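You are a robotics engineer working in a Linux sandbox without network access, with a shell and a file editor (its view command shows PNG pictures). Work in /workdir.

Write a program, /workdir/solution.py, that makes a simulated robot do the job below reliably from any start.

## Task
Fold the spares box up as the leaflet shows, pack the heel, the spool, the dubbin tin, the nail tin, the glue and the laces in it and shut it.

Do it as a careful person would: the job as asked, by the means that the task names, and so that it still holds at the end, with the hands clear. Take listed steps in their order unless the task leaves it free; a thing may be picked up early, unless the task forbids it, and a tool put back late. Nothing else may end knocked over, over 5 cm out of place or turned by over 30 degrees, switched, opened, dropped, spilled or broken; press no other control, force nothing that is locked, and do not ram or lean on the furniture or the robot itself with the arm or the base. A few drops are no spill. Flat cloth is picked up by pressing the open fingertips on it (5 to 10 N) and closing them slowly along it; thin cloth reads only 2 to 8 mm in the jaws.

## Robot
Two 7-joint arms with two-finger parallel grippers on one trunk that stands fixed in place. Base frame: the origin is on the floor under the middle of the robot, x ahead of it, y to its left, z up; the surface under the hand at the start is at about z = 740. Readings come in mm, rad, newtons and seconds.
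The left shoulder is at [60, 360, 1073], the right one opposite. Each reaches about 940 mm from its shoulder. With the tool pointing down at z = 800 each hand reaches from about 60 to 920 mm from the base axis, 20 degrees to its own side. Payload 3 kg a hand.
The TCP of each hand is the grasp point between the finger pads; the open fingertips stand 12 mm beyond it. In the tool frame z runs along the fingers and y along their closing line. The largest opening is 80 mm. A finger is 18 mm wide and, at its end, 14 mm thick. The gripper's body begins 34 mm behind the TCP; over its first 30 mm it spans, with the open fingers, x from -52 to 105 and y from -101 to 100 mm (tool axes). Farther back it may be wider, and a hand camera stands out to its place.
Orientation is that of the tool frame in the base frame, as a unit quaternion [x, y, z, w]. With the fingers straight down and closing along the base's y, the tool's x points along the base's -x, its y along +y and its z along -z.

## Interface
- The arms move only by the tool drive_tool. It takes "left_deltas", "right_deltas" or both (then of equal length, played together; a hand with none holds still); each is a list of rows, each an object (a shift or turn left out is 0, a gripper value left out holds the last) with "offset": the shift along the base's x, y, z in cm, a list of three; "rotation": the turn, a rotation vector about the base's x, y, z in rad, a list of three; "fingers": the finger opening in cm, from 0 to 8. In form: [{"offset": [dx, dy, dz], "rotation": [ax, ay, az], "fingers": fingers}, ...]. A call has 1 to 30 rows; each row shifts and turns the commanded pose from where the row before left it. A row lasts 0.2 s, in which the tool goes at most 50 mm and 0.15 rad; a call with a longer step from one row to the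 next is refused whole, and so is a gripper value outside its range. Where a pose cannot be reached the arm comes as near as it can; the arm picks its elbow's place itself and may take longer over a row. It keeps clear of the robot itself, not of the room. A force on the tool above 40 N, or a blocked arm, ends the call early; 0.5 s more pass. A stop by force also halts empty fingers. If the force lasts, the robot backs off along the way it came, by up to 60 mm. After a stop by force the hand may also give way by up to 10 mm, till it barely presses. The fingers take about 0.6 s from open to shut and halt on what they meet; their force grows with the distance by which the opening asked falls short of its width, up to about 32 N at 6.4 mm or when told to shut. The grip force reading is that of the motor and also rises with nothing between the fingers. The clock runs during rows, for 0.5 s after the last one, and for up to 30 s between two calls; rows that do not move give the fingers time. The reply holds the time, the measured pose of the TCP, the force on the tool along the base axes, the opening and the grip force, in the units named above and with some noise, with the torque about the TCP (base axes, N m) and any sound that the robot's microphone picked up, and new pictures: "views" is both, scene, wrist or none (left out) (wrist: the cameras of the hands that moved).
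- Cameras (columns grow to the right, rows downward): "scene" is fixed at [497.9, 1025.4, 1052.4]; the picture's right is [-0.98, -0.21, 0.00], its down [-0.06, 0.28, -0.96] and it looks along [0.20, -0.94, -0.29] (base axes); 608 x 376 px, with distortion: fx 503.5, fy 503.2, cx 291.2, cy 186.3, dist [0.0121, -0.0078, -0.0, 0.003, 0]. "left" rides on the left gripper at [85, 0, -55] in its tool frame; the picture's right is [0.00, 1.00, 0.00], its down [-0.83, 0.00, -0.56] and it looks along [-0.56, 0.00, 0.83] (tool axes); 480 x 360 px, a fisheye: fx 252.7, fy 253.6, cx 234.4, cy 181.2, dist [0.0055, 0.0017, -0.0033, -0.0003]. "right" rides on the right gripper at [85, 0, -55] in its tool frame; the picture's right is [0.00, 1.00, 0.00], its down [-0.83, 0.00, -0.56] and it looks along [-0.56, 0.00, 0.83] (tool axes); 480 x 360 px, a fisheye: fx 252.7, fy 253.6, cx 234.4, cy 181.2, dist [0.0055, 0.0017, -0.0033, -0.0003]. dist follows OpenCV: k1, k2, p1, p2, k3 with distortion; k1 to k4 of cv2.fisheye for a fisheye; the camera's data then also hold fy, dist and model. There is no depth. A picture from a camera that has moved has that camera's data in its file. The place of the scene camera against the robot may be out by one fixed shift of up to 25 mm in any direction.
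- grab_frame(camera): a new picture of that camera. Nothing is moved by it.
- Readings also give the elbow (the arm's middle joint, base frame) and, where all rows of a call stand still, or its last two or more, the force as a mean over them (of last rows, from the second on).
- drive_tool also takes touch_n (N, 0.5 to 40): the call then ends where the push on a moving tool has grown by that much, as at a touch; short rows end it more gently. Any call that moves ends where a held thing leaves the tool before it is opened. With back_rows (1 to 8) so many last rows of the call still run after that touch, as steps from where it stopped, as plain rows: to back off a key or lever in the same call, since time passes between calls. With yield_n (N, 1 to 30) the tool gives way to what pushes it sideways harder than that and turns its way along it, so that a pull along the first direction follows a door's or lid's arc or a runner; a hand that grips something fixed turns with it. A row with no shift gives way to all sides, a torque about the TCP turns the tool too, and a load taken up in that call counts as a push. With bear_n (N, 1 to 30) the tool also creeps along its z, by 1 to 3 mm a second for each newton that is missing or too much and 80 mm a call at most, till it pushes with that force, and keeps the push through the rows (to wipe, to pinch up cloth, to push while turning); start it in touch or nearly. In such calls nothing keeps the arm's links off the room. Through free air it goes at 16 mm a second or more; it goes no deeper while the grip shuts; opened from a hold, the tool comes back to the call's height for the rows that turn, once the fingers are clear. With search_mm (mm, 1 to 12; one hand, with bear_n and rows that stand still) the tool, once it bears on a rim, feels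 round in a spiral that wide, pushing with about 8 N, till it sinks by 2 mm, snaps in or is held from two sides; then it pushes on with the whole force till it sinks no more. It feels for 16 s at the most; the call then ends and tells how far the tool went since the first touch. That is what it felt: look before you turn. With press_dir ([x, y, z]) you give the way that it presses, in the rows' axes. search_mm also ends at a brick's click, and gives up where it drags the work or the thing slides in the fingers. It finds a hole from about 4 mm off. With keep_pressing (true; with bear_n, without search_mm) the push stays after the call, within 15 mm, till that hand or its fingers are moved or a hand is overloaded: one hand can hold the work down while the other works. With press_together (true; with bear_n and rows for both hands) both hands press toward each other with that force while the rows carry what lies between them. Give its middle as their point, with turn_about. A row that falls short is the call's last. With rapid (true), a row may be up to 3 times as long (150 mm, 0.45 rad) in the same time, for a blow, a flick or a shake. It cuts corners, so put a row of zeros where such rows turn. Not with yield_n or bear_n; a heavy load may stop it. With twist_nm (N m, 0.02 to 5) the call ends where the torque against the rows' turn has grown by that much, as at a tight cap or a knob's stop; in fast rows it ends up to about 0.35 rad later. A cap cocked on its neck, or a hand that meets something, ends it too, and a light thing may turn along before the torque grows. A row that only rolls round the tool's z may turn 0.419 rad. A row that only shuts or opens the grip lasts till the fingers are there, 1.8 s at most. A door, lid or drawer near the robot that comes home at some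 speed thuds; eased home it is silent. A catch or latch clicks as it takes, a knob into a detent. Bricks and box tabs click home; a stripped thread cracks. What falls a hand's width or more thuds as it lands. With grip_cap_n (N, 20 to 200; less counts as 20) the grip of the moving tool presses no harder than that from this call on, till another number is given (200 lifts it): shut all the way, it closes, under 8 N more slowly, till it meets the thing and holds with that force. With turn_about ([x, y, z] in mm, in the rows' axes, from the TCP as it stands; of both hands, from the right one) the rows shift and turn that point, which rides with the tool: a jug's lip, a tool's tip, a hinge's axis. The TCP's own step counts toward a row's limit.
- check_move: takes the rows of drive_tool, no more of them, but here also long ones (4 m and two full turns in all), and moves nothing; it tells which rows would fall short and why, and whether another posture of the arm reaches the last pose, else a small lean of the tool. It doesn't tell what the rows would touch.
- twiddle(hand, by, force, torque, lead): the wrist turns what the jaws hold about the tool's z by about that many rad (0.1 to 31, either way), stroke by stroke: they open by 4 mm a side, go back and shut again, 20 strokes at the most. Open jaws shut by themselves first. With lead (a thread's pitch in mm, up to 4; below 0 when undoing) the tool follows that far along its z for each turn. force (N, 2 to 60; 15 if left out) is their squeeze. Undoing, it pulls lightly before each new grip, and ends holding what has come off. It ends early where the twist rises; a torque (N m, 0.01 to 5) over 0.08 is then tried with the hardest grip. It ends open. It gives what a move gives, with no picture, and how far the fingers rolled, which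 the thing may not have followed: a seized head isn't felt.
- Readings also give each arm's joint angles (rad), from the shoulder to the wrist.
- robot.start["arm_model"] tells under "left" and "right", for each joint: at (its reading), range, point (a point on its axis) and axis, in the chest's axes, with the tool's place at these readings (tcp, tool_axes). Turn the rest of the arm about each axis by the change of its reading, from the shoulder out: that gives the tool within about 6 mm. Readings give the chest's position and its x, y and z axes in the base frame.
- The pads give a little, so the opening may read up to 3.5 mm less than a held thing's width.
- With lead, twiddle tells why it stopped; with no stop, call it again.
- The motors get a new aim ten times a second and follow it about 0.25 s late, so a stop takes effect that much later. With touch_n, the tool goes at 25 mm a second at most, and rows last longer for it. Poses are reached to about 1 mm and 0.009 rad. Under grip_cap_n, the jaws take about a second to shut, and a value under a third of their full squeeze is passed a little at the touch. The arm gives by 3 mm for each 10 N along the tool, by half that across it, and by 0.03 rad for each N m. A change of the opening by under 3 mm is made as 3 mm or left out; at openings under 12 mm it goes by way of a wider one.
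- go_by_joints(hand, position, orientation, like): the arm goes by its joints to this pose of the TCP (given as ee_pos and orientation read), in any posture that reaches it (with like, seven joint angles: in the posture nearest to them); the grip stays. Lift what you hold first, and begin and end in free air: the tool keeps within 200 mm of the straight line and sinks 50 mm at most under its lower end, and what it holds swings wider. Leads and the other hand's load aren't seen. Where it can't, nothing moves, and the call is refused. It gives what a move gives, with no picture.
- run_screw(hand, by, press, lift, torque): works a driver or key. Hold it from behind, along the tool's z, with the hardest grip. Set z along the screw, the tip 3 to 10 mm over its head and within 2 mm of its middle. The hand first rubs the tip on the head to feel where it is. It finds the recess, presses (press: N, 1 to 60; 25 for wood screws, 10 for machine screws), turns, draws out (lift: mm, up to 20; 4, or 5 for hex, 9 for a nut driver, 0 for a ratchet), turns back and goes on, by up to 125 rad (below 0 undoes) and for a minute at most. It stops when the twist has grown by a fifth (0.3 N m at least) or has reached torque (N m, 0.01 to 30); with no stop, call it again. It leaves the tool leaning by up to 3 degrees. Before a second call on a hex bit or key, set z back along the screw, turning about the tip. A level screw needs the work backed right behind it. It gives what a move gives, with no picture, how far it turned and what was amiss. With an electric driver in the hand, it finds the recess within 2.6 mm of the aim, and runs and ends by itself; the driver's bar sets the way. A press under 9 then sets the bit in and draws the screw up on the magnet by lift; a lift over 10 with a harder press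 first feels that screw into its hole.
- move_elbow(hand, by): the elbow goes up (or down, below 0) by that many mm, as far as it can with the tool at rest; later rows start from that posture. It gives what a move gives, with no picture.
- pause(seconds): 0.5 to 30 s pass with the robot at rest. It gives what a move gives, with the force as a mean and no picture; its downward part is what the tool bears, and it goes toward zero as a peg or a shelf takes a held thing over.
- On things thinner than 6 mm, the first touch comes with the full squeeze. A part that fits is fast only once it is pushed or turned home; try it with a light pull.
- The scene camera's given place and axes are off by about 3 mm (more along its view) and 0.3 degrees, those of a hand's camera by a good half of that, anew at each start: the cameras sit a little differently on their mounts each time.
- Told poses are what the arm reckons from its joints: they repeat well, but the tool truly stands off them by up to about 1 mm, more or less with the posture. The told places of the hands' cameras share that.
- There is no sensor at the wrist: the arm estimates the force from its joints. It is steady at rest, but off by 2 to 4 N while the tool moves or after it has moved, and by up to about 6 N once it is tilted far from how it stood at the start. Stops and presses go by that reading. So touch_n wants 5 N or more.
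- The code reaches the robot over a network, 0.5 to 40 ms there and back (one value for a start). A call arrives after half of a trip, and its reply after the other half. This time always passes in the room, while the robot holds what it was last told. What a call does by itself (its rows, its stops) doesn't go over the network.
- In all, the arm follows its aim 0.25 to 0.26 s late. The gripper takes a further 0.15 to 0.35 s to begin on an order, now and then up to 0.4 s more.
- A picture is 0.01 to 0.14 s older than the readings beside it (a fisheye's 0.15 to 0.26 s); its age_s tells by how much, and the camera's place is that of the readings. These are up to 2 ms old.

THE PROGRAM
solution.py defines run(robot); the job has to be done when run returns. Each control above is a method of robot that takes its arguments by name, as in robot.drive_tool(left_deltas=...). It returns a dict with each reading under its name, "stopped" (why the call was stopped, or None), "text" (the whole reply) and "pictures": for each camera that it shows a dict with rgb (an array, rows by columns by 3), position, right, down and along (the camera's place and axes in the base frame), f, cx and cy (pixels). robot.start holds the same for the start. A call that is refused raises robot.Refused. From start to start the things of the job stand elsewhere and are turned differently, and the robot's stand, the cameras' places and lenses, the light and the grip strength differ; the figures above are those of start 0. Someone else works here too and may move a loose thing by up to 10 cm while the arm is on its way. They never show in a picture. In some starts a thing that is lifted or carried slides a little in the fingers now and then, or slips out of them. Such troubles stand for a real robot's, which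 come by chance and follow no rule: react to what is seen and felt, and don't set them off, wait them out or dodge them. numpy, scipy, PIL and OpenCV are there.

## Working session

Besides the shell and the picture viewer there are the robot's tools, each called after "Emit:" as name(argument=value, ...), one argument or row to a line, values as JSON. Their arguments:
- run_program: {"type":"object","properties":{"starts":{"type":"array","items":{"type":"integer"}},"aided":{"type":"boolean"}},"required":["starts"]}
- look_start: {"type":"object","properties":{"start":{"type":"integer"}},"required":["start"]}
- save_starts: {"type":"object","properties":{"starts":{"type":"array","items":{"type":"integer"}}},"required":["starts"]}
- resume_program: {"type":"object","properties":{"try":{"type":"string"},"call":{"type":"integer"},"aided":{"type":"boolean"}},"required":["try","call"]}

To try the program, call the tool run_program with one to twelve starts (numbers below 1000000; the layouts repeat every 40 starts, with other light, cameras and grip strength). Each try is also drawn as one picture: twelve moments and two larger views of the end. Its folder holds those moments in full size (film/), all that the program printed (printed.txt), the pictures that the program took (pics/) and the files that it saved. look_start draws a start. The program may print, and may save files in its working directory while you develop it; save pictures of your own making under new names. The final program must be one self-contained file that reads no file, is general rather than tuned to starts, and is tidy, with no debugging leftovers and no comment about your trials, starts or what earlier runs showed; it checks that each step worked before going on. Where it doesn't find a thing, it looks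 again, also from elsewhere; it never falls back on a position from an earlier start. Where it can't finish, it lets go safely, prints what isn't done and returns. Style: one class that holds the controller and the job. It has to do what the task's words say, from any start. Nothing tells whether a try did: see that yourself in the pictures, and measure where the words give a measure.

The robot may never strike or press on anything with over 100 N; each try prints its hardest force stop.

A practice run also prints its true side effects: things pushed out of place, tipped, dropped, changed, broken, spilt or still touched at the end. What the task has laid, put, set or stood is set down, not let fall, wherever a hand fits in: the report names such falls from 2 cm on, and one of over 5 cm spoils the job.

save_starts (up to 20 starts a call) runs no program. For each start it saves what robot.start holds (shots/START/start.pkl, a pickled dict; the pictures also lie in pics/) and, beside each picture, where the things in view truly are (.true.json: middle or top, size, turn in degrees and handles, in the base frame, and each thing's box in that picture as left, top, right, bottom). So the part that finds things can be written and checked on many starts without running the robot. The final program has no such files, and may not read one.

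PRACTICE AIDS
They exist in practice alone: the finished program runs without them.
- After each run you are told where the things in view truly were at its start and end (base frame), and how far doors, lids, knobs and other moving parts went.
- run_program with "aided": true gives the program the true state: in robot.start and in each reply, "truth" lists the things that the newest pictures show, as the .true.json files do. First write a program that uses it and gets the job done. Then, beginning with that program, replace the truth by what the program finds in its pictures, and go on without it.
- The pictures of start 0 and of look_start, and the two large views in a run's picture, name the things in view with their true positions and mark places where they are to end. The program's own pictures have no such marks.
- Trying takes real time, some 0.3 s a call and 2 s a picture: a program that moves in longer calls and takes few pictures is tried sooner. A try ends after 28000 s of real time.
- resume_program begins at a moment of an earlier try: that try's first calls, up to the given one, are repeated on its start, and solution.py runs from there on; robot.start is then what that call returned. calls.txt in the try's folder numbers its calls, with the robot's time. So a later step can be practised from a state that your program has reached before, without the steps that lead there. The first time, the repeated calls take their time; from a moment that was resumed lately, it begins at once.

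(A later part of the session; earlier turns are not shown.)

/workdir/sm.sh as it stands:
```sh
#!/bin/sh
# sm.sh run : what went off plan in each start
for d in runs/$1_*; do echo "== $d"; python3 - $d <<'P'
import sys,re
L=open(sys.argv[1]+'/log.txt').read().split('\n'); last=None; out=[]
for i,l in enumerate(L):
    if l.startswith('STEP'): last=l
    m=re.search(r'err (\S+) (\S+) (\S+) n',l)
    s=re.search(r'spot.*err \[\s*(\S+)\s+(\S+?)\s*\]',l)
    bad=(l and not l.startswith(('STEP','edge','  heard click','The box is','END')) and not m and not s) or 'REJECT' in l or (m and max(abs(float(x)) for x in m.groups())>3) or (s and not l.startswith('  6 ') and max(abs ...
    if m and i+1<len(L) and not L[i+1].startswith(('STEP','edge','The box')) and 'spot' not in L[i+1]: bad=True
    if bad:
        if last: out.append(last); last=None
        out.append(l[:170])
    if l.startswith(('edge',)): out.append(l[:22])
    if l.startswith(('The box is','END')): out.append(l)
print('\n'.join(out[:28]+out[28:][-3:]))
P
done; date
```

Emit:
run_program(
  starts=[20,22,35,1,32,0,29,34],
  aided=true,
)

```text
start 20: the program ran to its end; ended at 339 s after 176 calls; force stops 0; side effects: spares box right back ear is still touched; spares box left back ear is still touched; picture: runs/057_start20/film.png
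truly, at the start (base frame, mm): spares box middle [645.0, 107.0, 741.0], turned -8.0 degrees; heel middle [835.0, -292.0, 748.0], turned 89.0 degrees; spares box inside top [645.0, 109.0, 743.0], turned -8.0 degrees; spool middle [630.0, -179.0, 751.0], turned 96.0 degrees; dubbin tin middle [699.0, -207.0, 748.0], turned -157.0 degrees; nail tin middle [899.0, -376.0, 748.0], turned 111.0 degrees; glue middle [671.0, -334.0, 749.0], turned -151.0 degrees; laces middle [574.0, -322.0, 749.0], turned 61.0 degrees; spares box back wall middle [661.0, 219.0, 741.0], turned to -0.0 degrees (shut 90.0, open 0.0); spares box inner wall middle [620.0, -63.0, 741.0], turned to -0.0 degrees (shut 90.0, open 0.0); spares box right side middle [782.0, 87.0, 741.0], turned to 0.0 degrees (shut 90.0, open 0.0); spares box front wall middle [628.0, -5.0, 741.0], turned to -0.0 degrees (shut 90.0, open 0.0); spares box left side middle [508.0, 127.0, 741.0], turned to 0.0 degrees (shut 90.0, open 0.0); spares box wall top middle [624.0, -34.0, 741.0], turned to -0.0 degrees (shut 90.0, open 0.0); spares box right back ear middle [798.0, 199.0, 741.0], turned to 0.0 degrees (shut 90.0, open 0.0); spares box left back ear middle [525.0, 239.0, 741.0], turned to 0.0 degrees (shut 90.0, open 0.0)
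truly, at the end (base frame, mm): spares box middle [569.0, 115.0, 741.0], turned 1.0 degrees; heel middle [835.0, -292.0, 748.0], turned 89.0 degrees; spares box inside top [569.0, 117.0, 743.0], turned 1.0 degrees; spool middle [632.0, -252.0, 751.0], turned 95.0 degrees; nail tin middle [899.0, -376.0, 748.0], turned 111.0 degrees; glue middle [671.0, -334.0, 749.0], turned -151.0 degrees; laces middle [574.0, -322.0, 749.0], turned 61.0 degrees; spares box back wall middle [567.0, 228.0, 741.0], turned to 0.1 degrees (shut 90.0, open 0.0); spares box left front ear middle [490.0, 30.0, 767.0], turned to 88.5 degrees (shut 90.0, open 0.0); spares box right back ear middle [650.0, 199.0, 768.0], turned to 91.1 degrees (shut 90.0, open 0.0); spares box left back ear middle [487.0, 194.0, 767.0], turned to 94.8 degrees (shut 90.0, open 0.0); spares box inner wall middle [572.0, -22.0, 810.0], turned to 1.4 degrees (shut 90.0, open 0.0); spares box wall top middle [572.0, -9.0, 783.0], turned to 16.9 degrees (shut 90.0, open 0.0); spares box left side middle [459.0, 113.0, 768.0], turned to 91.9 degrees (shut 90.0, open 0.0); spares box front wall middle [571.0, 10.0, 761.0], turned to 46.8 degrees (shut 90.0, open 0.0); spares box lid middle [565.0, 336.0, 742.0], turned to -0.1 degrees (shut 90.0, open 0.0)
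truly, parts that move: spares box back wall turns from 90 (shut) to 0 (open) degrees: -0 at the start, -0.1 to 0.1 on the way, 0.1 at the end; spares box inner wall turns from 90 (shut) to 0 (open) degrees: -0 at the start, -0.1 to 15 on the way, 1.4 at the end; spares box right side turns from 90 (shut) to 0 (open) degrees: 0 at the start, -0.1 to 92 on the way, 49 at the end; spares box front wall turns from 90 (shut) to 0 (open) degrees: -0 at the start, -0 to 89.6 on the way, 46.8 at the end; spares box left side turns from 90 (shut) to 0 (open) degrees: 0 at the start, -1.6 to 92 on the way, 91.9 at the end; spares box wall top turns from 90 (shut) to 0 (open) degrees: -0 at the start, -0 to 38.1 on the way, 16.9 at the end; spares box right back ear turns from 90 (shut) to 0 (open) degrees: 0 at the start, 0 to 167.1 on the way, 91.1 at the end; spares box left back ear turns from 90 (shut) to 0 (open) degrees: 0 at the start, 0 to 165 on the way, 94.8 at the end

start 22: the program ran to its end; ended at 29 s after 21 calls; force stops 0; side effects: none; picture: runs/057_start22/film.png
truly, at the start (base frame, mm): spares box middle [475.0, 246.0, 742.0], turned 11.0 degrees; heel middle [649.0, -127.0, 748.0], turned -51.0 degrees; spares box inside top [475.0, 248.0, 743.0], turned 11.0 degrees; spool middle [513.0, -196.0, 751.0], turned 104.0 degrees; dubbin tin middle [330.0, -14.0, 748.0], turned 26.0 degrees; nail tin middle [371.0, -203.0, 748.0], turned -28.0 degrees; glue middle [527.0, -20.0, 749.0], turned 174.0 degrees; laces middle [678.0, -233.0, 749.0], turned -173.0 degrees; leaflet middle [778.0, 244.0, 873.0], turned -88.0 degrees; spares box right side middle [611.0, 273.0, 742.0], turned to -0.0 degrees (shut 90.0, open 0.0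); spares box right back ear middle [589.0, 383.0, 742.0], turned to -0.0 degrees (shut 90.0, open 0.0); spares box right front ear middle [632.0, 162.0, 742.0], turned to 0.0 degrees (shut 90.0, open 0.0); spares box back wall middle [454.0, 357.0, 742.0], turned to -0.1 degrees (shut 90.0, open 0.0); spares box inner wall middle [508.0, 77.0, 742.0], turned to 0.0 degrees (shut 90.0, open 0.0); spares box right lid wing middle [558.0, 491.0, 742.0], turned to 0.0 degrees (shut 90.0, open 0.0); spares box front wall middle [497.0, 135.0, 742.0], turned to 0.0 degrees (shut 90.0, open 0.0)
truly, at the end (base frame, mm): spares box middle [475.0, 246.0, 742.0], turned 11.0 degrees; heel middle [649.0, -127.0, 748.0], turned -51.0 degrees; spares box inside top [475.0, 248.0, 743.0], turned 11.0 degrees; spool middle [513.0, -196.0, 751.0], turned 104.0 degrees; dubbin tin middle [330.0, -14.0, 748.0], turned 26.0 degrees; nail tin middle [312.0, -256.0, 748.0], turned -28.0 degrees; glue middle [527.0, -20.0, 749.0], turned 174.0 degrees; laces middle [678.0, -233.0, 749.0], turned -173.0 degrees; spares box lid middle [433.0, 463.0, 742.0], turned to 0.1 degrees (shut 90.0, open 0.0); spares box right lid wing middle [558.0, 491.0, 742.0], turned to 0.0 degrees (shut 90.0, open 0.0); spares box lid flap middle [413.0, 565.0, 741.0], turned to -0.0 degrees (shut 90.0, open 0.0); spares box back wall middle [454.0, 357.0, 742.0], turned to -0.1 degrees (shut 90.0, open 0.0); spares box right back ear middle [589.0, 383.0, 742.0], turned to -0.0 degrees (shut 90.0, open 0.0); spares box left lid wing middle [307.0, 443.0, 742.0], turned to 0.0 degrees (shut 90.0, open 0.0); spares box left back ear middle [318.0, 330.0, 742.0], turned to -0.0 degrees (shut 90.0, open 0.0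); spares box right side middle [611.0, 273.0, 742.0], turned to -0.0 degrees (shut 90.0, open 0.0)
truly, parts that move: spares box right side turns from 90 (shut) to 0 (open) degrees: -0 at the start, -0 to -0 on the way, -0 at the end; spares box right back ear turns from 90 (shut) to 0 (open) degrees: -0 at the start, -0 to -0 on the way, -0 at the end; spares box right front ear turns from 90 (shut) to 0 (open) degrees: 0 at the start, 0 to 0 on the way, 0 at the end; spares box back wall turns from 90 (shut) to 0 (open) degrees: -0.1 at the start, -0.1 to -0.1 on the way, -0.1 at the end; spares box inner wall turns from 90 (shut) to 0 (open) degrees: 0 at the start, 0 to 0 on the way, 0 at the end; spares box right lid wing turns from 90 (shut) to 0 (open) degrees: 0 at the start, 0 to 0 on the way, 0 at the end; spares box front wall turns from 90 (shut) to 0 (open) degrees: 0 at the start, 0 to 0 on the way, 0 at the end; spares box left back ear turns from 90 (shut) to 0 (open) degrees: -0 at the start, -0 to -0 on the way, -0 at the end

start 35: the program ran to its end; ended at 465 s after 236 calls; force stops 0; side effects: none; picture: runs/057_start35/film.png
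truly, at the start (base frame, mm): spares box middle [679.0, 185.0, 742.0], turned 39.0 degrees; heel middle [659.0, -79.0, 748.0], turned -49.0 degrees; spares box inside top [678.0, 186.0, 743.0], turned 39.0 degrees; spool middle [717.0, -294.0, 751.0], turned -154.0 degrees; dubbin tin middle [684.0, -164.0, 748.0], turned -52.0 degrees; nail tin middle [838.0, -142.0, 748.0], turned 103.0 degrees; glue middle [917.0, -197.0, 749.0], turned -66.0 degrees; laces middle [601.0, -206.0, 749.0], turned 51.0 degrees; spares box back wall middle [608.0, 273.0, 742.0], turned to -0.1 degrees (shut 90.0, open 0.0); spares box left side middle [572.0, 98.0, 742.0], turned to -0.0 degrees (shut 90.0, open 0.0); spares box left back ear middle [501.0, 185.0, 742.0], turned to -0.0 degrees (shut 90.0, open 0.0); spares box front wall middle [750.0, 97.0, 742.0], turned to 0.0 degrees (shut 90.0, open 0.0); spares box right side middle [786.0, 272.0, 742.0], turned to -0.0 degrees (shut 90.0, open 0.0); spares box left front ear middle [643.0, 11.0, 742.0], turned to 0.0 degrees (shut 90.0, open 0.0); spares box wall top middle [769.0, 74.0, 742.0], turned to -0.0 degrees (shut 90.0, open 0.0); spares box lid middle [539.0, 357.0, 742.0], turned to 0.1 degrees (shut 90.0, open 0.0)
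truly, at the end (base frame, mm): spares box middle [573.0, 117.0, 742.0], turned 0.0 degrees; heel middle [546.0, -274.0, 748.0], turned -48.0 degrees; spares box inside top [573.0, 119.0, 743.0], turned 0.0 degrees; spool middle [717.0, -294.0, 751.0], turned -154.0 degrees; dubbin tin middle [789.0, -245.0, 748.0], turned -52.0 degrees; nail tin middle [805.0, -330.0, 748.0], turned 103.0 degrees; glue middle [917.0, -197.0, 749.0], turned -66.0 degrees; laces middle [634.0, -285.0, 749.0], turned 51.0 degrees; spares box inner wall middle [574.0, -55.0, 743.0], turned to -0.3 degrees (shut 90.0, open 0.0); spares box lid middle [571.0, 338.0, 741.0], turned to -0.0 degrees (shut 90.0, open 0.0); spares box wall top middle [574.0, -26.0, 742.0], turned to 3.5 degrees (shut 90.0, open 0.0); spares box front wall middle [574.0, 4.0, 742.0], turned to -0.0 degrees (shut 90.0, open 0.0); spares box lid flap middle [570.0, 442.0, 741.0], turned to 0.0 degrees (shut 90.0, open 0.0); spares box left front ear middle [465.0, 30.0, 781.0], turned to 84.3 degrees (shut 90.0, open 0.0); spares box right front ear middle [680.0, 33.0, 781.0], turned to 86.2 degrees (shut 90.0, open 0.0); spares box back wall middle [572.0, 230.0, 741.0], turned to 0.0 degrees (shut 90.0, open 0.0)
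truly, parts that move: spares box back wall turns from 90 (shut) to 0 (open) degrees: -0.1 at the start, -0.1 to 0.1 on the way, 0 at the end; spares box left side turns from 90 (shut) to 0 (open) degrees: -0 at the start, -1 to 87.8 on the way, 46.1 at the end; spares box left back ear turns from 90 (shut) to 0 (open) degrees: -0 at the start, -0.1 to 163.7 on the way, 93.9 at the end; spares box front wall turns from 90 (shut) to 0 (open) degrees: 0 at the start, 0 to 0.2 on the way, -0 at the end; spares box right side turns from 90 (shut) to 0 (open) degrees: -0 at the start, -0.1 to 92 on the way, 49 at the end; spares box left front ear turns from 90 (shut) to 0 (open) degrees: 0 at the start, 0 to 163.4 on the way, 84.3 at the end; spares box wall top turns from 90 (shut) to 0 (open) degrees: -0 at the start, -0.3 to 3.5 on the way, 3.5 at the end; spares box lid turns from 90 (shut) to 0 (open) degrees: 0.1 at the start, 0 to 0.1 on the way, -0 at the end

start 1: the program ran to its end; ended at 209 s after 148 calls; force stops 0; side effects: none; picture: runs/057_start1/film.png
truly, at the start (base frame, mm): spares box middle [683.0, 195.0, 742.0], turned 14.0 degrees; heel middle [563.0, 18.0, 751.0], turned -103.0 degrees; spares box inside top [683.0, 196.0, 743.0], turned 14.0 degrees; spool middle [683.0, -112.0, 751.0], turned -13.0 degrees; dubbin tin middle [766.0, -86.0, 748.0], turned -44.0 degrees; nail tin middle [847.0, -55.0, 748.0], turned 109.0 degrees; glue middle [577.0, -75.0, 749.0], turned -48.0 degrees; laces middle [782.0, -217.0, 749.0], turned -153.0 degrees; spares box left side middle [549.0, 161.0, 742.0], turned to -0.0 degrees (shut 90.0, open 0.0); spares box left back ear middle [522.0, 270.0, 742.0], turned to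 0.0 degrees (shut 90.0, open 0.0); spares box left front ear middle [577.0, 52.0, 741.0], turned to -0.0 degrees (shut 90.0, open 0.0); spares box back wall middle [656.0, 304.0, 742.0], turned to -0.0 degrees (shut 90.0, open 0.0); spares box left lid wing middle [505.0, 381.0, 742.0], turned to -0.0 degrees (shut 90.0, open 0.0); spares box front wall middle [711.0, 85.0, 742.0], turned to -0.0 degrees (shut 90.0, open 0.0); spares box wall top middle [719.0, 56.0, 742.0], turned to -0.0 degrees (shut 90.0, open 0.0); spares box lid middle [629.0, 409.0, 742.0], turned to 0.0 degrees (shut 90.0, open 0.0)
truly, at the end (base frame, mm): spares box middle [683.0, 194.0, 742.0], turned 14.0 degrees; heel middle [598.0, -309.0, 757.0], turned -108.0 degrees; spares box inside top [683.0, 196.0, 743.0], turned 14.0 degrees; spool middle [612.0, -238.0, 751.0], turned -13.0 degrees; dubbin tin middle [741.0, -290.0, 748.0], turned -45.0 degrees; nail tin middle [664.0, -296.0, 748.0], turned 109.0 degrees; glue middle [545.0, -286.0, 749.0], turned -49.0 degrees; laces middle [695.0, -221.0, 749.0], turned -154.0 degrees; spares box lid middle [629.0, 409.0, 741.0], turned to 0.0 degrees (shut 90.0, open 0.0); spares box lid flap middle [604.0, 509.0, 741.0], turned to -0.0 degrees (shut 90.0, open 0.0); spares box left lid wing middle [504.0, 381.0, 742.0], turned to -0.0 degrees (shut 90.0, open 0.0); spares box back wall middle [656.0, 304.0, 742.0], turned to -0.0 degrees (shut 90.0, open 0.0); spares box right lid wing middle [752.0, 444.0, 741.0], turned to 0.0 degrees (shut 90.0, open 0.0); spares box left back ear middle [522.0, 270.0, 742.0], turned to 0.0 degrees (shut 90.0, open 0.0); spares box right back ear middle [790.0, 337.0, 741.0], turned to 0.0 degrees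 (shut 90.0, open 0.0); suede eraser middle [662.0, -532.0, 757.0], turned -90.0 degrees
truly, parts that move: spares box left side turns from 90 (shut) to 0 (open) degrees: -0 at the start, -0 to -0 on the way, -0 at the end; spares box left back ear turns from 90 (shut) to 0 (open) degrees: 0 at the start, 0 to 0 on the way, 0 at the end; spares box left front ear turns from 90 (shut) to 0 (open) degrees: -0 at the start, -0 to -0 on the way, -0 at the end; spares box back wall turns from 90 (shut) to 0 (open) degrees: -0 at the start, -0 to -0 on the way, -0 at the end; spares box left lid wing turns from 90 (shut) to 0 (open) degrees: -0 at the start, -0 to -0 on the way, -0 at the end; spares box front wall turns from 90 (shut) to 0 (open) degrees: -0 at the start, -0 to -0 on the way, -0 at the end; spares box wall top turns from 90 (shut) to 0 (open) degrees: -0 at the start, -0 to -0 on the way, -0 at the end; spares box lid turns from 90 (shut) to 0 (open) degrees: 0 at the start, 0 to 0 on the way, 0 at the end

start 32: the program ran to its end; ended at 389 s after 202 calls; force stops 0; side effects: spares box right back ear is still touched; spares box left back ear is still touched; picture: runs/057_start32/film.png
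truly, at the start (base frame, mm): spares box middle [637.0, 309.0, 742.0], turned -23.0 degrees; heel middle [692.0, -114.0, 748.0], turned -62.0 degrees; spares box inside top [638.0, 311.0, 743.0], turned -23.0 degrees; spool middle [752.0, 38.0, 751.0], turned -125.0 degrees; dubbin tin middle [732.0, -202.0, 748.0], turned 97.0 degrees; nail tin middle [530.0, 46.0, 748.0], turned -95.0 degrees; glue middle [793.0, -74.0, 749.0], turned -122.0 degrees; laces middle [573.0, -47.0, 749.0], turned -19.0 degrees; spares box left side middle [510.0, 363.0, 742.0], turned to -0.0 degrees (shut 90.0, open 0.0); spares box front wall middle [592.0, 205.0, 742.0], turned to 0.0 degrees (shut 90.0, open 0.0); spares box back wall middle [682.0, 413.0, 742.0], turned to -0.1 degrees (shut 90.0, open 0.0); spares box wall top middle [581.0, 177.0, 742.0], turned to -0.0 degrees (shut 90.0, open 0.0); spares box left front ear middle [466.0, 260.0, 742.0], turned to -0.0 degrees (shut 90.0, open 0.0); spares box inner wall middle [569.0, 150.0, 742.0], turned to 0.0 degrees (shut 90.0, open 0.0); spares box left back ear middle [554.0, 467.0, 742.0], turned to -0.0 degrees (shut 90.0, open 0.0); spares box right side middle [764.0, 255.0, 742.0], turned to -0.0 degrees (shut 90.0, open 0.0)
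truly, at the end (base frame, mm): spares box middle [566.0, 115.0, 741.0], turned 1.0 degrees; heel middle [646.0, -189.0, 748.0], turned -62.0 degrees; spares box inside top [566.0, 116.0, 743.0], turned 1.0 degrees; dubbin tin middle [732.0, -202.0, 748.0], turned 97.0 degrees; nail tin middle [503.0, -233.0, 748.0], turned -96.0 degrees; glue middle [577.0, -239.0, 749.0], turned -122.0 degrees; laces middle [796.0, -244.0, 749.0], turned -19.0 degrees; spares box back wall middle [565.0, 228.0, 741.0], turned to 0.1 degrees (shut 90.0, open 0.0); spares box left front ear middle [486.0, 29.0, 767.0], turned to 88.2 degrees (shut 90.0, open 0.0); spares box left back ear middle [484.0, 194.0, 767.0], turned to 95.4 degrees (shut 90.0, open 0.0); spares box right back ear middle [648.0, 196.0, 768.0], turned to 94.5 degrees (shut 90.0, open 0.0); spares box inner wall middle [568.0, -26.0, 807.0], turned to 1.4 degrees (shut 90.0, open 0.0); spares box wall top middle [568.0, -12.0, 782.0], turned to 15.7 degrees (shut 90.0, open 0.0); spares box left side middle [455.0, 113.0, 768.0], turned to 91.5 degrees (shut 90.0, open 0.0); spares box front wall middle [567.0, 9.0, 760.0], turned to 44.2 degrees (shut 90.0, open 0.0); spares box lid middle [564.0, 336.0, 742.0], turned to -0.1 degrees (shut 90.0, open 0.0)
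truly, parts that move: spares box left side turns from 90 (shut) to 0 (open) degrees: -0 at the start, -0.5 to 91.6 on the way, 91.5 at the end; spares box front wall turns from 90 (shut) to 0 (open) degrees: 0 at the start, 0 to 87.9 on the way, 44.2 at the end; spares box back wall turns from 90 (shut) to 0 (open) degrees: -0.1 at the start, -0.1 to 0.1 on the way, 0.1 at the end; spares box wall top turns from 90 (shut) to 0 (open) degrees: -0 at the start, -0 to 36 on the way, 15.7 at the end; spares box left front ear turns from 90 (shut) to 0 (open) degrees: -0 at the start, -0.1 to 165.4 on the way, 88.2 at the end; spares box inner wall turns from 90 (shut) to 0 (open) degrees: 0 at the start, -0.3 to 14.9 on the way, 1.4 at the end; spares box left back ear turns from 90 (shut) to 0 (open) degrees: -0 at the start, -0 to 165.3 on the way, 95.4 at the end; spares box right side turns from 90 (shut) to 0 (open) degrees: -0 at the start, -0.1 to 92 on the way, 49 at the end

start 0: the program ran to its end; ended at 512 s after 271 calls; force stops 0; side effects: spares box right back ear is still touched; spares box left back ear is still touched; picture: runs/057_start0/film.png
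truly, at the start (base frame, mm): spares box middle [654.0, 224.0, 742.0], turned -6.0 degrees; heel middle [839.0, -29.0, 748.0], turned 179.0 degrees; spares box inside top [655.0, 226.0, 743.0], turned -6.0 degrees; spool middle [715.0, -176.0, 751.0], turned -136.0 degrees; dubbin tin middle [596.0, -39.0, 748.0], turned -50.0 degrees; nail tin middle [746.0, -87.0, 748.0], turned -70.0 degrees; glue middle [499.0, -44.0, 749.0], turned 115.0 degrees; laces middle [620.0, -133.0, 749.0], turned -130.0 degrees; spares box back wall middle [666.0, 337.0, 742.0], turned to -0.1 degrees (shut 90.0, open 0.0); spares box left back ear middle [528.0, 350.0, 742.0], turned to -0.0 degrees (shut 90.0, open 0.0); spares box left side middle [517.0, 238.0, 742.0], turned to -0.0 degrees (shut 90.0, open 0.0); spares box lid middle [677.0, 445.0, 742.0], turned to 0.1 degrees (shut 90.0, open 0.0); spares box left lid wing middle [550.0, 461.0, 742.0], turned to 0.0 degrees (shut 90.0, open 0.0); spares box right back ear middle [803.0, 322.0, 742.0], turned to -0.0 degrees (shut 90.0, open 0.0); spares box front wall middle [643.0, 112.0, 742.0], turned to 0.0 degrees (shut 90.0, open 0.0); spares box left front ear middle [506.0, 126.0, 742.0], turned to 0.0 degrees (shut 90.0, open 0.0)
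truly, at the end (base frame, mm): spares box middle [571.0, 117.0, 741.0], turned 0.0 degrees; heel middle [839.0, -29.0, 748.0], turned 179.0 degrees; spares box inside top [571.0, 119.0, 743.0], turned 0.0 degrees; spool middle [783.0, -188.0, 751.0], turned -136.0 degrees; glue middle [491.0, -223.0, 749.0], turned 115.0 degrees; laces middle [656.0, -193.0, 749.0], turned -131.0 degrees; spares box back wall middle [571.0, 231.0, 741.0], turned to 0.1 degrees (shut 90.0, open 0.0); spares box left front ear middle [490.0, 33.0, 767.0], turned to 88.4 degrees (shut 90.0, open 0.0); spares box left back ear middle [490.0, 198.0, 767.0], turned to 94.3 degrees (shut 90.0, open 0.0); spares box right back ear middle [653.0, 201.0, 768.0], turned to 90.1 degrees (shut 90.0, open 0.0); spares box inner wall middle [572.0, -21.0, 809.0], turned to 2.8 degrees (shut 90.0, open 0.0); spares box wall top middle [572.0, -8.0, 783.0], turned to 14.4 degrees (shut 90.0, open 0.0); spares box left side middle [461.0, 117.0, 768.0], turned to 91.8 degrees (shut 90.0, open 0.0); spares box front wall middle [572.0, 12.0, 761.0], turned to 46.0 degrees (shut 90.0, open 0.0); spares box lid middle [571.0, 339.0, 742.0], turned to -0.1 degrees (shut 90.0, open 0.0); spares box right side middle [683.0, 118.0, 768.0], turned to 90.4 degrees (shut 90.0, open 0.0)
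truly, parts that move: spares box back wall turns from 90 (shut) to 0 (open) degrees: -0.1 at the start, -0.1 to 0.1 on the way, 0.1 at the end; spares box left back ear turns from 90 (shut) to 0 (open) degrees: -0 at the start, -0 to 165.4 on the way, 94.3 at the end; spares box left side turns from 90 (shut) to 0 (open) degrees: -0 at the start, -0.3 to 91.9 on the way, 91.8 at the end; spares box lid turns from 90 (shut) to 0 (open) degrees: 0.1 at the start, -0.1 to 0.1 on the way, -0.1 at the end; spares box left lid wing turns from 90 (shut) to 0 (open) degrees: 0 at the start, 0 to 0 on the way, 0 at the end; spares box right back ear turns from 90 (shut) to 0 (open) degrees: -0 at the start, -0 to 167 on the way, 90.1 at the end; spares box front wall turns from 90 (shut) to 0 (open) degrees: 0 at the start, 0 to 88.9 on the way, 46 at the end; spares box left front ear turns from 90 (shut) to 0 (open) degrees: 0 at the start, 0 to 164.3 on the way, 88.4 at the end

start 29: the program ran to its end; ended at 410 s after 212 calls; force stops 0; side effects: spares box right back ear is still touched; spares box left back ear is still touched; picture: runs/057_start29/film.png
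truly, at the start (base frame, mm): spares box middle [565.0, 246.0, 742.0], turned -28.0 degrees; heel middle [739.0, -12.0, 748.0], turned 67.0 degrees; spares box inside top [565.0, 248.0, 743.0], turned -28.0 degrees; spool middle [660.0, -96.0, 751.0], turned 8.0 degrees; dubbin tin middle [598.0, -27.0, 748.0], turned -153.0 degrees; nail tin middle [650.0, -220.0, 748.0], turned -152.0 degrees; glue middle [451.0, -37.0, 749.0], turned -61.0 degrees; laces middle [823.0, -146.0, 749.0], turned 134.0 degrees; spares box left side middle [442.0, 310.0, 742.0], turned to -0.0 degrees (shut 90.0, open 0.0); spares box front wall middle [512.0, 146.0, 742.0], turned to 0.0 degrees (shut 90.0, open 0.0); spares box left front ear middle [390.0, 210.0, 742.0], turned to -0.0 degrees (shut 90.0, open 0.0); spares box wall top middle [498.0, 119.0, 742.0], turned to -0.0 degrees (shut 90.0, open 0.0); spares box back wall middle [617.0, 347.0, 742.0], turned to -0.1 degrees (shut 90.0, open 0.0); spares box left back ear middle [494.0, 410.0, 742.0], turned to -0.0 degrees (shut 90.0, open 0.0); spares box inner wall middle [485.0, 93.0, 742.0], turned to 0.0 degrees (shut 90.0, open 0.0); spares box right side middle [687.0, 182.0, 742.0], turned to -0.0 degrees (shut 90.0, open 0.0)
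truly, at the end (base frame, mm): spares box middle [567.0, 114.0, 741.0], turned 1.0 degrees; heel middle [794.0, -240.0, 748.0], turned 68.0 degrees; spares box inside top [567.0, 116.0, 743.0], turned 1.0 degrees; spool middle [733.0, -191.0, 751.0], turned 8.0 degrees; dubbin tin middle [518.0, -241.0, 748.0], turned -153.0 degrees; glue middle [452.0, -190.0, 749.0], turned -60.0 degrees; laces middle [823.0, -146.0, 749.0], turned 134.0 degrees; spares box back wall middle [565.0, 228.0, 741.0], turned to 0.1 degrees (shut 90.0, open 0.0); spares box left front ear middle [488.0, 29.0, 767.0], turned to 88.4 degrees (shut 90.0, open 0.0); spares box right back ear middle [647.0, 200.0, 768.0], turned to 88.3 degrees (shut 90.0, open 0.0); spares box left back ear middle [484.0, 193.0, 767.0], turned to 95.9 degrees (shut 90.0, open 0.0); spares box inner wall middle [570.0, -24.0, 808.0], turned to 3.6 degrees (shut 90.0, open 0.0); spares box wall top middle [570.0, -11.0, 782.0], turned to 15.7 degrees (shut 90.0, open 0.0); spares box left side middle [457.0, 112.0, 768.0], turned to 92.0 degrees (shut 90.0, open 0.0); spares box front wall middle [569.0, 9.0, 760.0], turned to 44.8 degrees (shut 90.0, open 0.0); spares box lid middle [562.0, 336.0, 742.0], turned to -0.1 degrees (shut 90.0, open 0.0)
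truly, parts that move: spares box left side turns from 90 (shut) to 0 (open) degrees: -0 at the start, -0.2 to 92 on the way, 92 at the end; spares box front wall turns from 90 (shut) to 0 (open) degrees: 0 at the start, 0 to 89.2 on the way, 44.8 at the end; spares box left front ear turns from 90 (shut) to 0 (open) degrees: -0 at the start, -0.1 to 164.7 on the way, 88.4 at the end; spares box wall top turns from 90 (shut) to 0 (open) degrees: -0 at the start, -0 to 37.3 on the way, 15.7 at the end; spares box back wall turns from 90 (shut) to 0 (open) degrees: -0.1 at the start, -0.1 to 0.1 on the way, 0.1 at the end; spares box left back ear turns from 90 (shut) to 0 (open) degrees: -0 at the start, -0.1 to 165.2 on the way, 95.9 at the end; spares box inner wall turns from 90 (shut) to 0 (open) degrees: 0 at the start, -0.7 to 15.9 on the way, 3.6 at the end; spares box right side turns from 90 (shut) to 0 (open) degrees: -0 at the start, -0.1 to 92 on the way, 48.9 at the end

start 34: the program ran to its end; ended at 153 s after 104 calls; force stops 0; side effects: none; picture: runs/057_start34/film.png
truly, at the start (base frame, mm): spares box middle [494.0, 253.0, 741.0], turned 28.0 degrees; heel middle [468.0, -144.0, 748.0], turned 152.0 degrees; spares box inside top [494.0, 254.0, 743.0], turned 28.0 degrees; spool middle [606.0, 24.0, 751.0], turned 141.0 degrees; dubbin tin middle [572.0, -81.0, 748.0], turned 116.0 degrees; nail tin middle [701.0, -231.0, 748.0], turned -155.0 degrees; glue middle [409.0, -20.0, 749.0], turned 103.0 degrees; laces middle [745.0, -75.0, 749.0], turned 80.0 degrees; spares box right side middle [617.0, 318.0, 741.0], turned to 0.0 degrees (shut 90.0, open 0.0); spares box right front ear middle [669.0, 218.0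, 741.0], turned to -0.0 degrees (shut 90.0, open 0.0); leaflet middle [850.0, 234.0, 873.0], turned -89.0 degrees; spares box right back ear middle [564.0, 417.0, 741.0], turned to 0.0 degrees (shut 90.0, open 0.0); spares box front wall middle [548.0, 153.0, 741.0], turned to -0.0 degrees (shut 90.0, open 0.0); spares box wall top middle [562.0, 126.0, 741.0], turned to -0.0 degrees (shut 90.0, open 0.0); spares box inner wall middle [575.0, 100.0, 741.0], turned to -0.0 degrees (shut 90.0, open 0.0); spares box back wall middle [441.0, 353.0, 741.0], turned to -0.0 degrees (shut 90.0, open 0.0)
truly, at the end (base frame, mm): spares box middle [494.0, 253.0, 741.0], turned 28.0 degrees; heel middle [440.0, -224.0, 748.0], turned 152.0 degrees; spares box inside top [494.0, 254.0, 743.0], turned 28.0 degrees; spool middle [530.0, -240.0, 751.0], turned 141.0 degrees; dubbin tin middle [598.0, -190.0, 748.0], turned 116.0 degrees; nail tin middle [701.0, -231.0, 748.0], turned -155.0 degrees; glue middle [359.0, -189.0, 749.0], turned 105.0 degrees; laces middle [766.0, -167.0, 749.0], turned 79.0 degrees; spares box right lid wing middle [502.0, 511.0, 741.0], turned to 0.0 degrees (shut 90.0, open 0.0); spares box left front ear middle [425.0, 89.0, 741.0], turned to -0.0 degrees (shut 90.0, open 0.0); spares box inner wall middle [575.0, 100.0, 741.0], turned to -0.0 degrees (shut 90.0, open 0.0); spares box wall top middle [562.0, 126.0, 741.0], turned to -0.0 degrees (shut 90.0, open 0.0); spares box right back ear middle [564.0, 417.0, 741.0], turned to 0.0 degrees (shut 90.0, open 0.0); spares box lid middle [391.0, 448.0, 741.0], turned to -0.0 degrees (shut 90.0, open 0.0); spares box front wall middle [548.0, 153.0, 741.0], turned to -0.0 degrees (shut 90.0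, open 0.0); spares box back wall middle [441.0, 353.0, 741.0], turned to -0.0 degrees (shut 90.0, open 0.0)
truly, parts that move: spares box right side turns from 90 (shut) to 0 (open) degrees: 0 at the start, 0 to 0 on the way, 0 at the end; spares box right front ear turns from 90 (shut) to 0 (open) degrees: -0 at the start, -0 to -0 on the way, -0 at the end; spares box right back ear turns from 90 (shut) to 0 (open) degrees: 0 at the start, 0 to 0 on the way, 0 at the end; spares box front wall turns from 90 (shut) to 0 (open) degrees: -0 at the start, -0 to -0 on the way, -0 at the end; spares box wall top turns from 90 (shut) to 0 (open) degrees: -0 at the start, -0 to -0 on the way, -0 at the end; spares box inner wall turns from 90 (shut) to 0 (open) degrees: -0 at the start, -0 to -0 on the way, -0 at the end; spares box back wall turns from 90 (shut) to 0 (open) degrees: -0 at the start, -0 to -0 on the way, -0 at the end; spares box left back ear turns from 90 (shut) to 0 (open) degrees: 0 at the start, 0 to 0 on the way, 0 at the end
```

```bash
cd /workdir && ./sm.sh 057
```

```text
== runs/057_start0
edge 446.0 leaflet 842
STEP lift the near ears 74
89 129s box 599 109 0.7 err -1.0 -0.3 -0.3 n231 m0.18 NFE=7 NBE=7
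102 150s box 600 106 1.0 err -1.2 -0.7 -0.0 n231 m0.19 NFE=8 NBE=9
STEP raise the front wall 194
215 397s box 567 112 0.5 err -0.9 -0.6 0.5 n234 m0.21 NS=46 NFE=87(85) NBE=95 FS=49 FFE=84(86) FBE=96
237 444s box 569 114 0.1 err -1.4 -1.0 0.1 n235 m0.18 IW=-4(-0) NS=46 NFE=87(85) NBE=95 FS=49 FFE=84(86) FBE=96
STEP lock the front wall 259
While trying to lock the front wall: the right hand fell short of its pose
  withdraw 267 RuntimeError('the right hand fell short of its pose')
Stopped: the right hand fell short of its pose. Not done: fold the box, pack the heel, pack the glue, pack the laces, pack the dubbin tin, pack the nail tin, pack the spo
  withdraw 269 RuntimeError('the right hand fell short of its pose')
Traceback (most recent call last):
  File "solution.py", line 789, in step
    action()
    ~~~~~~^^
  File "solution.py", line 933, in roll_front
    self.close_sides()
    ~~~~~~~~~~~~~~~~^^
  File "solution.py", line 923, in close_sides
    self.shift(RIGHT, -20 * U + 60 * Z)
    ~~~~~~~~~~^^^^^^^^^^^^^^^^^^^^^^^^^
  File "solution.py", line 319, in shift
    return self.move(hand, shifted(self.pose(hand), shift), **options)
           ~~~~~~~~~^^^^^^^^^^^^^^^^^^^^^^^^^^^^^^^^^^^^^^^^^^^^^^^^^^
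  File "solution.py", line 316, in move
    return self.drive({hand: poses}, **options)
           ~~~~~~~~~~^^^^^^^^^^^^^^^^^^^^^^^^^^
RuntimeError: the right hand fell short of its pose
END 512s cpu 7s
== runs/057_start1
edge 498.0 leaflet 953
  73 spot heel 0.10 [566.9  12.9] err [ 3.9 -5.1] 88
  84 spot heel 1.00 NONE [598.0, -309.0, 757.0]
  88 spot heel 0.51 NONE [598.0, -309.0, 757.0]
  92 spot heel 0.52 NONE [598.0, -309.0, 757.0]
  94 spot heel 1.00 NONE [598.0, -309.0, 757.0]
  96 spot heel 1.00 NONE [598.0, -309.0, 757.0]
  98 spot heel 0.63 NONE [598.0, -309.0, 757.0]
  100 spot heel 0.53 NONE [598.0, -309.0, 757.0]
  withdraw 100 RuntimeError("the heel can't be found")
  104 spot heel 0.49 NONE [598.0, -309.0, 757.0]
  108 spot heel 0.61 NONE [598.0, -309.0, 757.0]
  110 spot heel 1.00 NONE [598.0, -309.0, 757.0]
  112 spot heel 1.00 NONE [598.0, -309.0, 757.0]
  114 spot heel 0.62 NONE [598.0, -309.0, 757.0]
  116 spot heel 0.53 NONE [598.0, -309.0, 757.0]
  withdraw 116 RuntimeError("the heel can't be found")
  120 spot heel 0.60 NONE [598.0, -309.0, 757.0]
  124 spot heel 0.61 NONE [598.0, -309.0, 757.0]
  126 spot heel 1.00 NONE [598.0, -309.0, 757.0]
  128 spot heel 1.00 NONE [598.0, -309.0, 757.0]
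  130 spot heel 0.63 NONE [598.0, -309.0, 757.0]
  132 spot heel 0.53 NONE [598.0, -309.0, 757.0]
  withdraw 132 RuntimeError("the heel can't be found")
  136 spot heel 0.60 NONE [598.0, -309.0, 757.0]
  140 spot heel 0.61 NONE [598.0, -309.0, 757.0]
  142 spot heel 1.00 NONE [598.0, -309.0, 757.0]
  144 spot heel 1.00 NONE [598.0, -309.0, 757.0]
Stopped: the heel can't be found. Not done: fold the box, pack the heel, pack the glue, pack the laces, pack the dubbin tin, pack the nail tin, pack the spool, look at th
  withdraw 148 RuntimeError("the heel can't be found")
END 209s cpu 8s
== runs/057_start20
edge 498.0 leaflet 895
STEP lift the far ears 49
64 99s box 561 109 -0.3 err 0.3 1.2 -0.3 n235 m0.17 NFE=15 NBE=11 FFE=7 FBE=8
STEP lock the front wall 164
While trying to lock the front wall: the right hand fell short of its pose
  withdraw 172 RuntimeError('the right hand fell short of its pose')
Stopped: the right hand fell short of its pose. Not done: fold the box, pack the heel, pack the glue, pack the laces, pack the dubbin tin, pack the nail tin, pack the spo
  withdraw 174 RuntimeError('the right hand fell short of its pose')
Traceback (most recent call last):
  File "solution.py", line 789, in step
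    action()
    ~~~~~~^^
  File "solution.py", line 933, in roll_front
    self.close_sides()
    ~~~~~~~~~~~~~~~~^^
  File "solution.py", line 923, in close_sides
    self.shift(RIGHT, -20 * U + 60 * Z)
    ~~~~~~~~~~^^^^^^^^^^^^^^^^^^^^^^^^^
  File "solution.py", line 319, in shift
    return self.move(hand, shifted(self.pose(hand), shift), **options)
           ~~~~~~~~~^^^^^^^^^^^^^^^^^^^^^^^^^^^^^^^^^^^^^^^^^^^^^^^^^^
  File "solution.py", line 316, in move
    return self.drive({hand: poses}, **options)
           ~~~~~~~~~~^^^^^^^^^^^^^^^^^^^^^^^^^^
  File "solution.py", line 305, in drive
    raise RuntimeError(f'the {short[0]} hand fell short of its pose')
RuntimeError: the right hand fell short of its pose
During handling of the above exception, another exception occurred:
    raise RuntimeError(f'the {short[0]} hand fell short of its pose')
RuntimeError: the right hand fell short of its pose
END 339s cpu 5s
== runs/057_start22
edge 250.0 leaflet 678
  withdraw 17 RuntimeError('the right hand fell short of its pose')
Stopped: the right hand fell short of its pose. Not done: fold the box, pack the heel, pack the glue, pack the laces, pack the dubbin tin, pack the nail tin, pack the spo
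  withdraw 19 RuntimeError('the right hand fell short of its pose')
Traceback (most recent call last):
  File "solution.py", line 739, in persist
    return action()
  File "solution.py", line 765, in <lambda>
    self.persist(lambda: move_aside(name))
                         ~~~~~~~~~~^^^^^^
  File "solution.py", line 756, in move_aside
    self.park(name, keep_off)
    ~~~~~~~~~^^^^^^^^^^^^^^^^
  File "solution.py", line 733, in park
    self.set_down((there - 30 * Z, axes))
    ~~~~~~~~~~~~~^^^^^^^^^^^^^^^^^^^^^^^^
  File "solution.py", line 709, in set_down
    self.shift(RIGHT, 100 * Z)
    ~~~~~~~~~~^^^^^^^^^^^^^^^^
  File "solution.py", line 319, in shift
    return self.move(hand, shifted(self.pose(hand), shift), **options)
           ~~~~~~~~~^^^^^^^^^^^^^^^^^^^^^^^^^^^^^^^^^^^^^^^^^^^^^^^^^^
  File "solution.py", line 316, in move
    return self.drive({hand: poses}, **options)
           ~~~~~~~~~~^^^^^^^^^^^^^^^^^^^^^^^^^^
  File "solution.py", line 305, in drive
    raise RuntimeError(f'the {short[0]} hand fell short of its pose')
RuntimeError: the right hand fell short of its pose
    raise RuntimeError(f'the {short[0]} hand fell short of its pose')
RuntimeError: the right hand fell short of its pose
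END 29s cpu 2s
== runs/057_start29
edge 398.0 leaflet 847
STEP raise the front wall 154
178 342s box 566 114 0.9 err 0.7 -0.3 -0.1 n234 m0.15 WT=-2(4) NS=49 NFE=87(85) NBE=95 FS=50 FFE=87(85) FBE=95
STEP lock the front wall 200
While trying to lock the front wall: the right hand fell short of its pose
  withdraw 208 RuntimeError('the right hand fell short of its pose')
Stopped: the right hand fell short of its pose. Not done: fold the box, pack the heel, pack the glue, pack the laces, pack the dubbin tin, pack the nail tin, pack the spo
  withdraw 210 RuntimeError('the right hand fell short of its pose')
Traceback (most recent call last):
  File "solution.py", line 789, in step
    action()
    ~~~~~~^^
  File "solution.py", line 933, in roll_front
    self.close_sides()
    ~~~~~~~~~~~~~~~~^^
  File "solution.py", line 923, in close_sides
    self.shift(RIGHT, -20 * U + 60 * Z)
    ~~~~~~~~~~^^^^^^^^^^^^^^^^^^^^^^^^^
  File "solution.py", line 319, in shift
    return self.move(hand, shifted(self.pose(hand), shift), **options)
           ~~~~~~~~~^^^^^^^^^^^^^^^^^^^^^^^^^^^^^^^^^^^^^^^^^^^^^^^^^^
  File "solution.py", line 316, in move
    return self.drive({hand: poses}, **options)
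           ~~~~~~~~~~^^^^^^^^^^^^^^^^^^^^^^^^^^
  File "solution.py", line 305, in drive
    raise RuntimeError(f'the {short[0]} hand fell short of its pose')
RuntimeError: the right hand fell short of its pose
During handling of the above exception, another exception occurred:
    raise RuntimeError(f'the {short[0]} hand fell short of its pose')
RuntimeError: the right hand fell short of its pose
END 410s cpu 6s
== runs/057_start32
edge 448.0 leaflet 834
STEP lock the front wall 190
While trying to lock the front wall: the right hand fell short of its pose
  withdraw 198 RuntimeError('the right hand fell short of its pose')
Stopped: the right hand fell short of its pose. Not done: fold the box, pack the heel, pack the glue, pack the laces, pack the dubbin tin, pack the nail tin, pack the spo
  withdraw 200 RuntimeError('the right hand fell short of its pose')
Traceback (most recent call last):
  File "solution.py", line 789, in step
    action()
    ~~~~~~^^
  File "solution.py", line 933, in roll_front
    self.close_sides()
    ~~~~~~~~~~~~~~~~^^
  File "solution.py", line 923, in close_sides
    self.shift(RIGHT, -20 * U + 60 * Z)
    ~~~~~~~~~~^^^^^^^^^^^^^^^^^^^^^^^^^
  File "solution.py", line 319, in shift
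    return self.move(hand, shifted(self.pose(hand), shift), **options)
           ~~~~~~~~~^^^^^^^^^^^^^^^^^^^^^^^^^^^^^^^^^^^^^^^^^^^^^^^^^^
  File "solution.py", line 316, in move
    return self.drive({hand: poses}, **options)
           ~~~~~~~~~~^^^^^^^^^^^^^^^^^^^^^^^^^^
  File "solution.py", line 305, in drive
    raise RuntimeError(f'the {short[0]} hand fell short of its pose')
RuntimeError: the right hand fell short of its pose
During handling of the above exception, another exception occurred:
Traceback (most recent call last):
  File "solution.py", line 1086, in run
    raise RuntimeError(f'the {short[0]} hand fell short of its pose')
RuntimeError: the right hand fell short of its pose
END 389s cpu 6s
== runs/057_start34
edge 300.0 leaflet 756
  STOP call 54 set_down stopped in row 1 (right hand): the held thing left the tool; the commanded pose is now the measured one
  withdraw 54 RuntimeError('stopped in row 1 (right hand): the held thing left the tool; the commanded pose is now the measu
  61 spot glue 1.00 NONE [361.0, -189.0, 749.0]
STEP lift the near ears 92
While trying to lift the near ears: the right hand fell short of its pose
  withdraw 93 RuntimeError('the right hand fell short of its pose')
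96 136s box 494 252 28.0 err 0.3 -0.9 -0.0 n249 m0.19 
While trying to lift the near ears: the right hand fell short of its pose
  withdraw 97 RuntimeError('the right hand fell short of its pose')
100 144s box 494 252 28.0 err 0.2 -0.9 -0.0 n249 m0.18 
While trying to lift the near ears: the right hand fell short of its pose
  withdraw 101 RuntimeError('the right hand fell short of its pose')
104 153s box 494 252 28.0 err 0.1 -0.7 -0.0 n249 m0.18 
Stopped: couldn't lift the near ears. Not done: fold the box, pack the heel, pack the glue, pack the laces, pack the dubbin tin, pack the nail tin, pack the spool, look a
  withdraw 104 RuntimeError("couldn't lift the near ears")
END 153s cpu 5s
== runs/057_start35
edge 498.0 leaflet 884
STEP lift the far ears 76
91 143s box 559 108 -0.7 err 0.3 -1.5 0.3 n233 m0.18 NFE=15 NBE=14 FFE=5 FBE=6
STEP raise the front wall 170
192 366s box 570 113 0.8 err 0.3 -1.4 -0.2 n232 m0.22 NS=47 NFE=85(84) NBE=91 FS=49 FFE=86(86) FBE=96
214 416s box 572 114 0.7 err 0.8 -0.9 -0.3 n231 m0.19 NS=47 NFE=85(84) NBE=91 FS=49 FFE=85(86) FBE=96
236 465s box 573 116 0.5 err 0.2 -1.0 0.5 n216 m0.20 IW=-4(-0) NS=47 NFE=85(84) NBE=91 FS=50 FFE=85(86) FBE=97
Stopped: couldn't raise the front wall. Not done: fold the box, pack the heel, pack the glue, pack the laces, pack the dubbin tin, pack the nail tin, pack the spool, look
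  withdraw 236 RuntimeError("couldn't raise the front wall")
END 465s cpu 7s
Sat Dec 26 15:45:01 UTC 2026
```

```bash
cd /workdir && t(){ echo "-- $1"; awk -v a=$2 -v b=$3 '$1>=a && $1<=b' runs/057_start$1/trace.txt | sed 's/stopped in row//; s/: the force on the tool.*/ TOUCH/' | cut -c1-150; }; t 20 165 174; t 22 13 19; t 34 93 93; t 34 50 56; grep -n "^17[0-3] " runs/057_start20/calls.txt | cut -c1-200; cat arm.py | head -50
```

```text
-- 20
165 322 close_sides:915 l [40.5 86.9 65.4] F[1. 1. 1.] w0.0  
166 324 close_sides:916 r [-121.2  -82.8   80.8] F[1. 0. 0.] w0.0  
167 326 close_sides:918 l [23.3 87.6 58.6] F[2. 2. 3.] w0.0 | r [-104.4  -82.4   77.3] F[-2. -1.  4.] w0.0  
168 329 close_sides:918 l [ 8.6 87.3 47.5] F[2. 2. 6.] w0.0 | r [-88.5 -82.2  73.3] F[-1. -0.  4.] w0.0  
169 332 close_sides:918 l [-0.5 87.5 17.9] F[0. 1. 7.] w0.0 | r [-73.  -81.9  66.8] F[-3.  0.  4.] w0.0  
170 333 close_sides:921 l [-0.5 87.2 17.7] F[-2.  1. 20.] w0.0  
171 334 close_sides:922 r [-82.9 -83.5  88.3] F[ 0. -2. -2.] w0.0  
172 335 close_sides:923 r [-85.8 -83.6  98.6] F[ 0. -1. -1.] w0.0  
173 336 withdraw:370 r [-86.2 -83.6  98.1] F[ 0. -1. -1.] w11.8  
174 337 withdraw:371 r [-86.3 -83.9  99.8] F[ 1. -2. -1.] w11.8  
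-- 22
13 20 park:732 r [-256.1 -462.    50.3] F[ 2.  1. -1.] w45.6  
14 21 set_down:704 r [-255.9 -462.    33.1] F[ 1.  1. -0.] w45.6  
15 23 set_down:705 r [-256.5 -462.6   20.2] F[-0. -0. -0.] w45.6  5 (right hand) TOUCH
16 24 set_down:708 r [-256.4 -462.6   20.2] F[-0. -0.  0.] w54.6  
17 25 set_down:709 r [-256.  -462.5   53.4] F[ 1.  0. -2.] w54.6  
18 27 withdraw:370 r [-255.9 -462.5   53.4] F[ 1.  0. -2.] w66.6  
19 27 withdraw:371 r [-255.9 -462.5   53.4] F[ 1.  0. -2.] w66.6  
-- 34
93 131 bite:806 l [-122.5  132.1  138.2] F[-1.  0. -1.] w49.6 | r [-139.5 -126.8  136.6] F[ 0. -0.  1.] w49.9  
-- 34
50 72 pick:690 r [-203.7 -201.5   20.6] F[1. 0. 0.] w28.9  
51 73 pick:694 r [-203.7 -202.    50.5] F[ 1.  2. -1.] w28.9  
52 75 park:732 r [-324.7 -329.2   50.9] F[ 0. -1.  0.] w28.9  
53 76 set_down:704 r [-323.5 -329.1   33.5] F[1. 1. 0.] w29.2  
54 76 set_down:705 r [-323.8 -329.1   32.4] F[2. 0. 1.] w17.4  1 (right hand): the held thing left the tool; the commanded pose is now the 
55 77 withdraw:364 r [-323.6 -329.2   30.1] F[ 2. -0.  3.] w0.0  2 (right hand) TOUCH
56 78 withdraw:365 r [-323.8 -329.3   30.1] F[ 1. -1.  2.] w10.0  
170:170 332.8 s drive_tool
171:171 333.9 s drive_tool
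172:172 334.7 s drive_tool
173:173 336.2 s drive_tool
import numpy as np, json
from scipy.spatial.transform import Rotation as Rot
M = json.load(open('/workdir/runs/043_start20/model.json'))
def fk(h, q):
    m = M[h]; P = np.array(m['point'], float); A = np.array(m['axis'], float); t = np.array(m['tcp'], float); R = np.array(m['tool_axes'], float).T
    for i in range(7):
        r = Rot.from_rotvec(A[i]/np.linalg.norm(A[i])*(q[i]-m['at'][i])).as_matrix(); o = P[i].copy()
        P[i+1:] = (P[i+1:]-o) @ r.T + o; A[i+1:] = A[i+1:] @ r.T; t = r @ (t-o) + o; R = r @ R
    return P + (0, 0, 1073), A, t + (0, 0, 1073), R
def seg(a, b, c, d):
    s = np.linspace(0, 1, 15)[:, None]; X = a+(b-a)*s; Y = c+(d-c)*s
    return np.linalg.norm(X[:, None]-Y[None], axis=2).min()
def parts(h, q):
    P, A, t, R = fk(h, q); z = R[:, 2]
    return dict(fore=(P[3], P[4]), upper=(P[0], P[3]), j7=(t-z*207, t-z*100), j7top=(t-z*207, t-z*260), w=(P[4], P[4]), w6=(P[4]-A[5]*70, P[4]+A[5]*70), l6=(P[4], t-z*207), bulge=(t-z*130+R[:, 1]*60,)*2, hand=(t-z*70-R[:, 1]*70, t-z*70+R[:, 1]*70))
if __name__ == '__main__':
    d = json.load(open('/workdir/runs/043_start20/meet.json'))
    keys = [('j7','j7'),('j7top','j7top'),('w','w'),('w','j7'),('j7','w'),('fore','fore'),('fore','j7top'),('j7top','fore'),('bulge','j7'),('j7','bulge'),('hand','j7'),('j7','hand'),('hand','hand')]
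    print(' '.join('%9s' % (a[:5]+'-'+b[:3]) for a, b in keys))
    for want in (1, 0):
        rows = []
        for x in d:
            if ('meet' in x['why'] and not x['stop']) == want:
                a, b = parts('left', x['l']), parts('right', x['r']); rows.append([seg(*a[i], *b[j]) for i, j in keys])
        for r in rows if want else [np.min(rows, 0)]: print(' '.join('%9.0f' % v for v in r))
        print()
    print([x['stop'][:90] for x in d if x['stop']][:3])
def pts(h,q):
    P,A,t,R=fk(h,q); z=R[:,2]; x=R[:,0]; y=R[:,1]
    return dict(fore=(P[3],P[4]), j7=(t-z*250,t-z*110), w6=(P[4]-A[5]*60,P[4]+A[5]*60), l6=(P[4],t-z*207), bulge=(t-z*135+y*55,)*2, hand=(t-z*70-y*75,t-z*70+y*75), cam=(t-z*62+x*92,)*2)
RAD=dict(fore=60,j7=48,w6=55,l6=55,bulge=35,hand=35,cam=22)
def clear(ql,qr):
    a,b=pts('left',ql),pts('right',qr)
    return sorted((round(seg(*a[i],*b[j])-RAD[i]-RAD[j]),i,j) for i in a for j in b)
```

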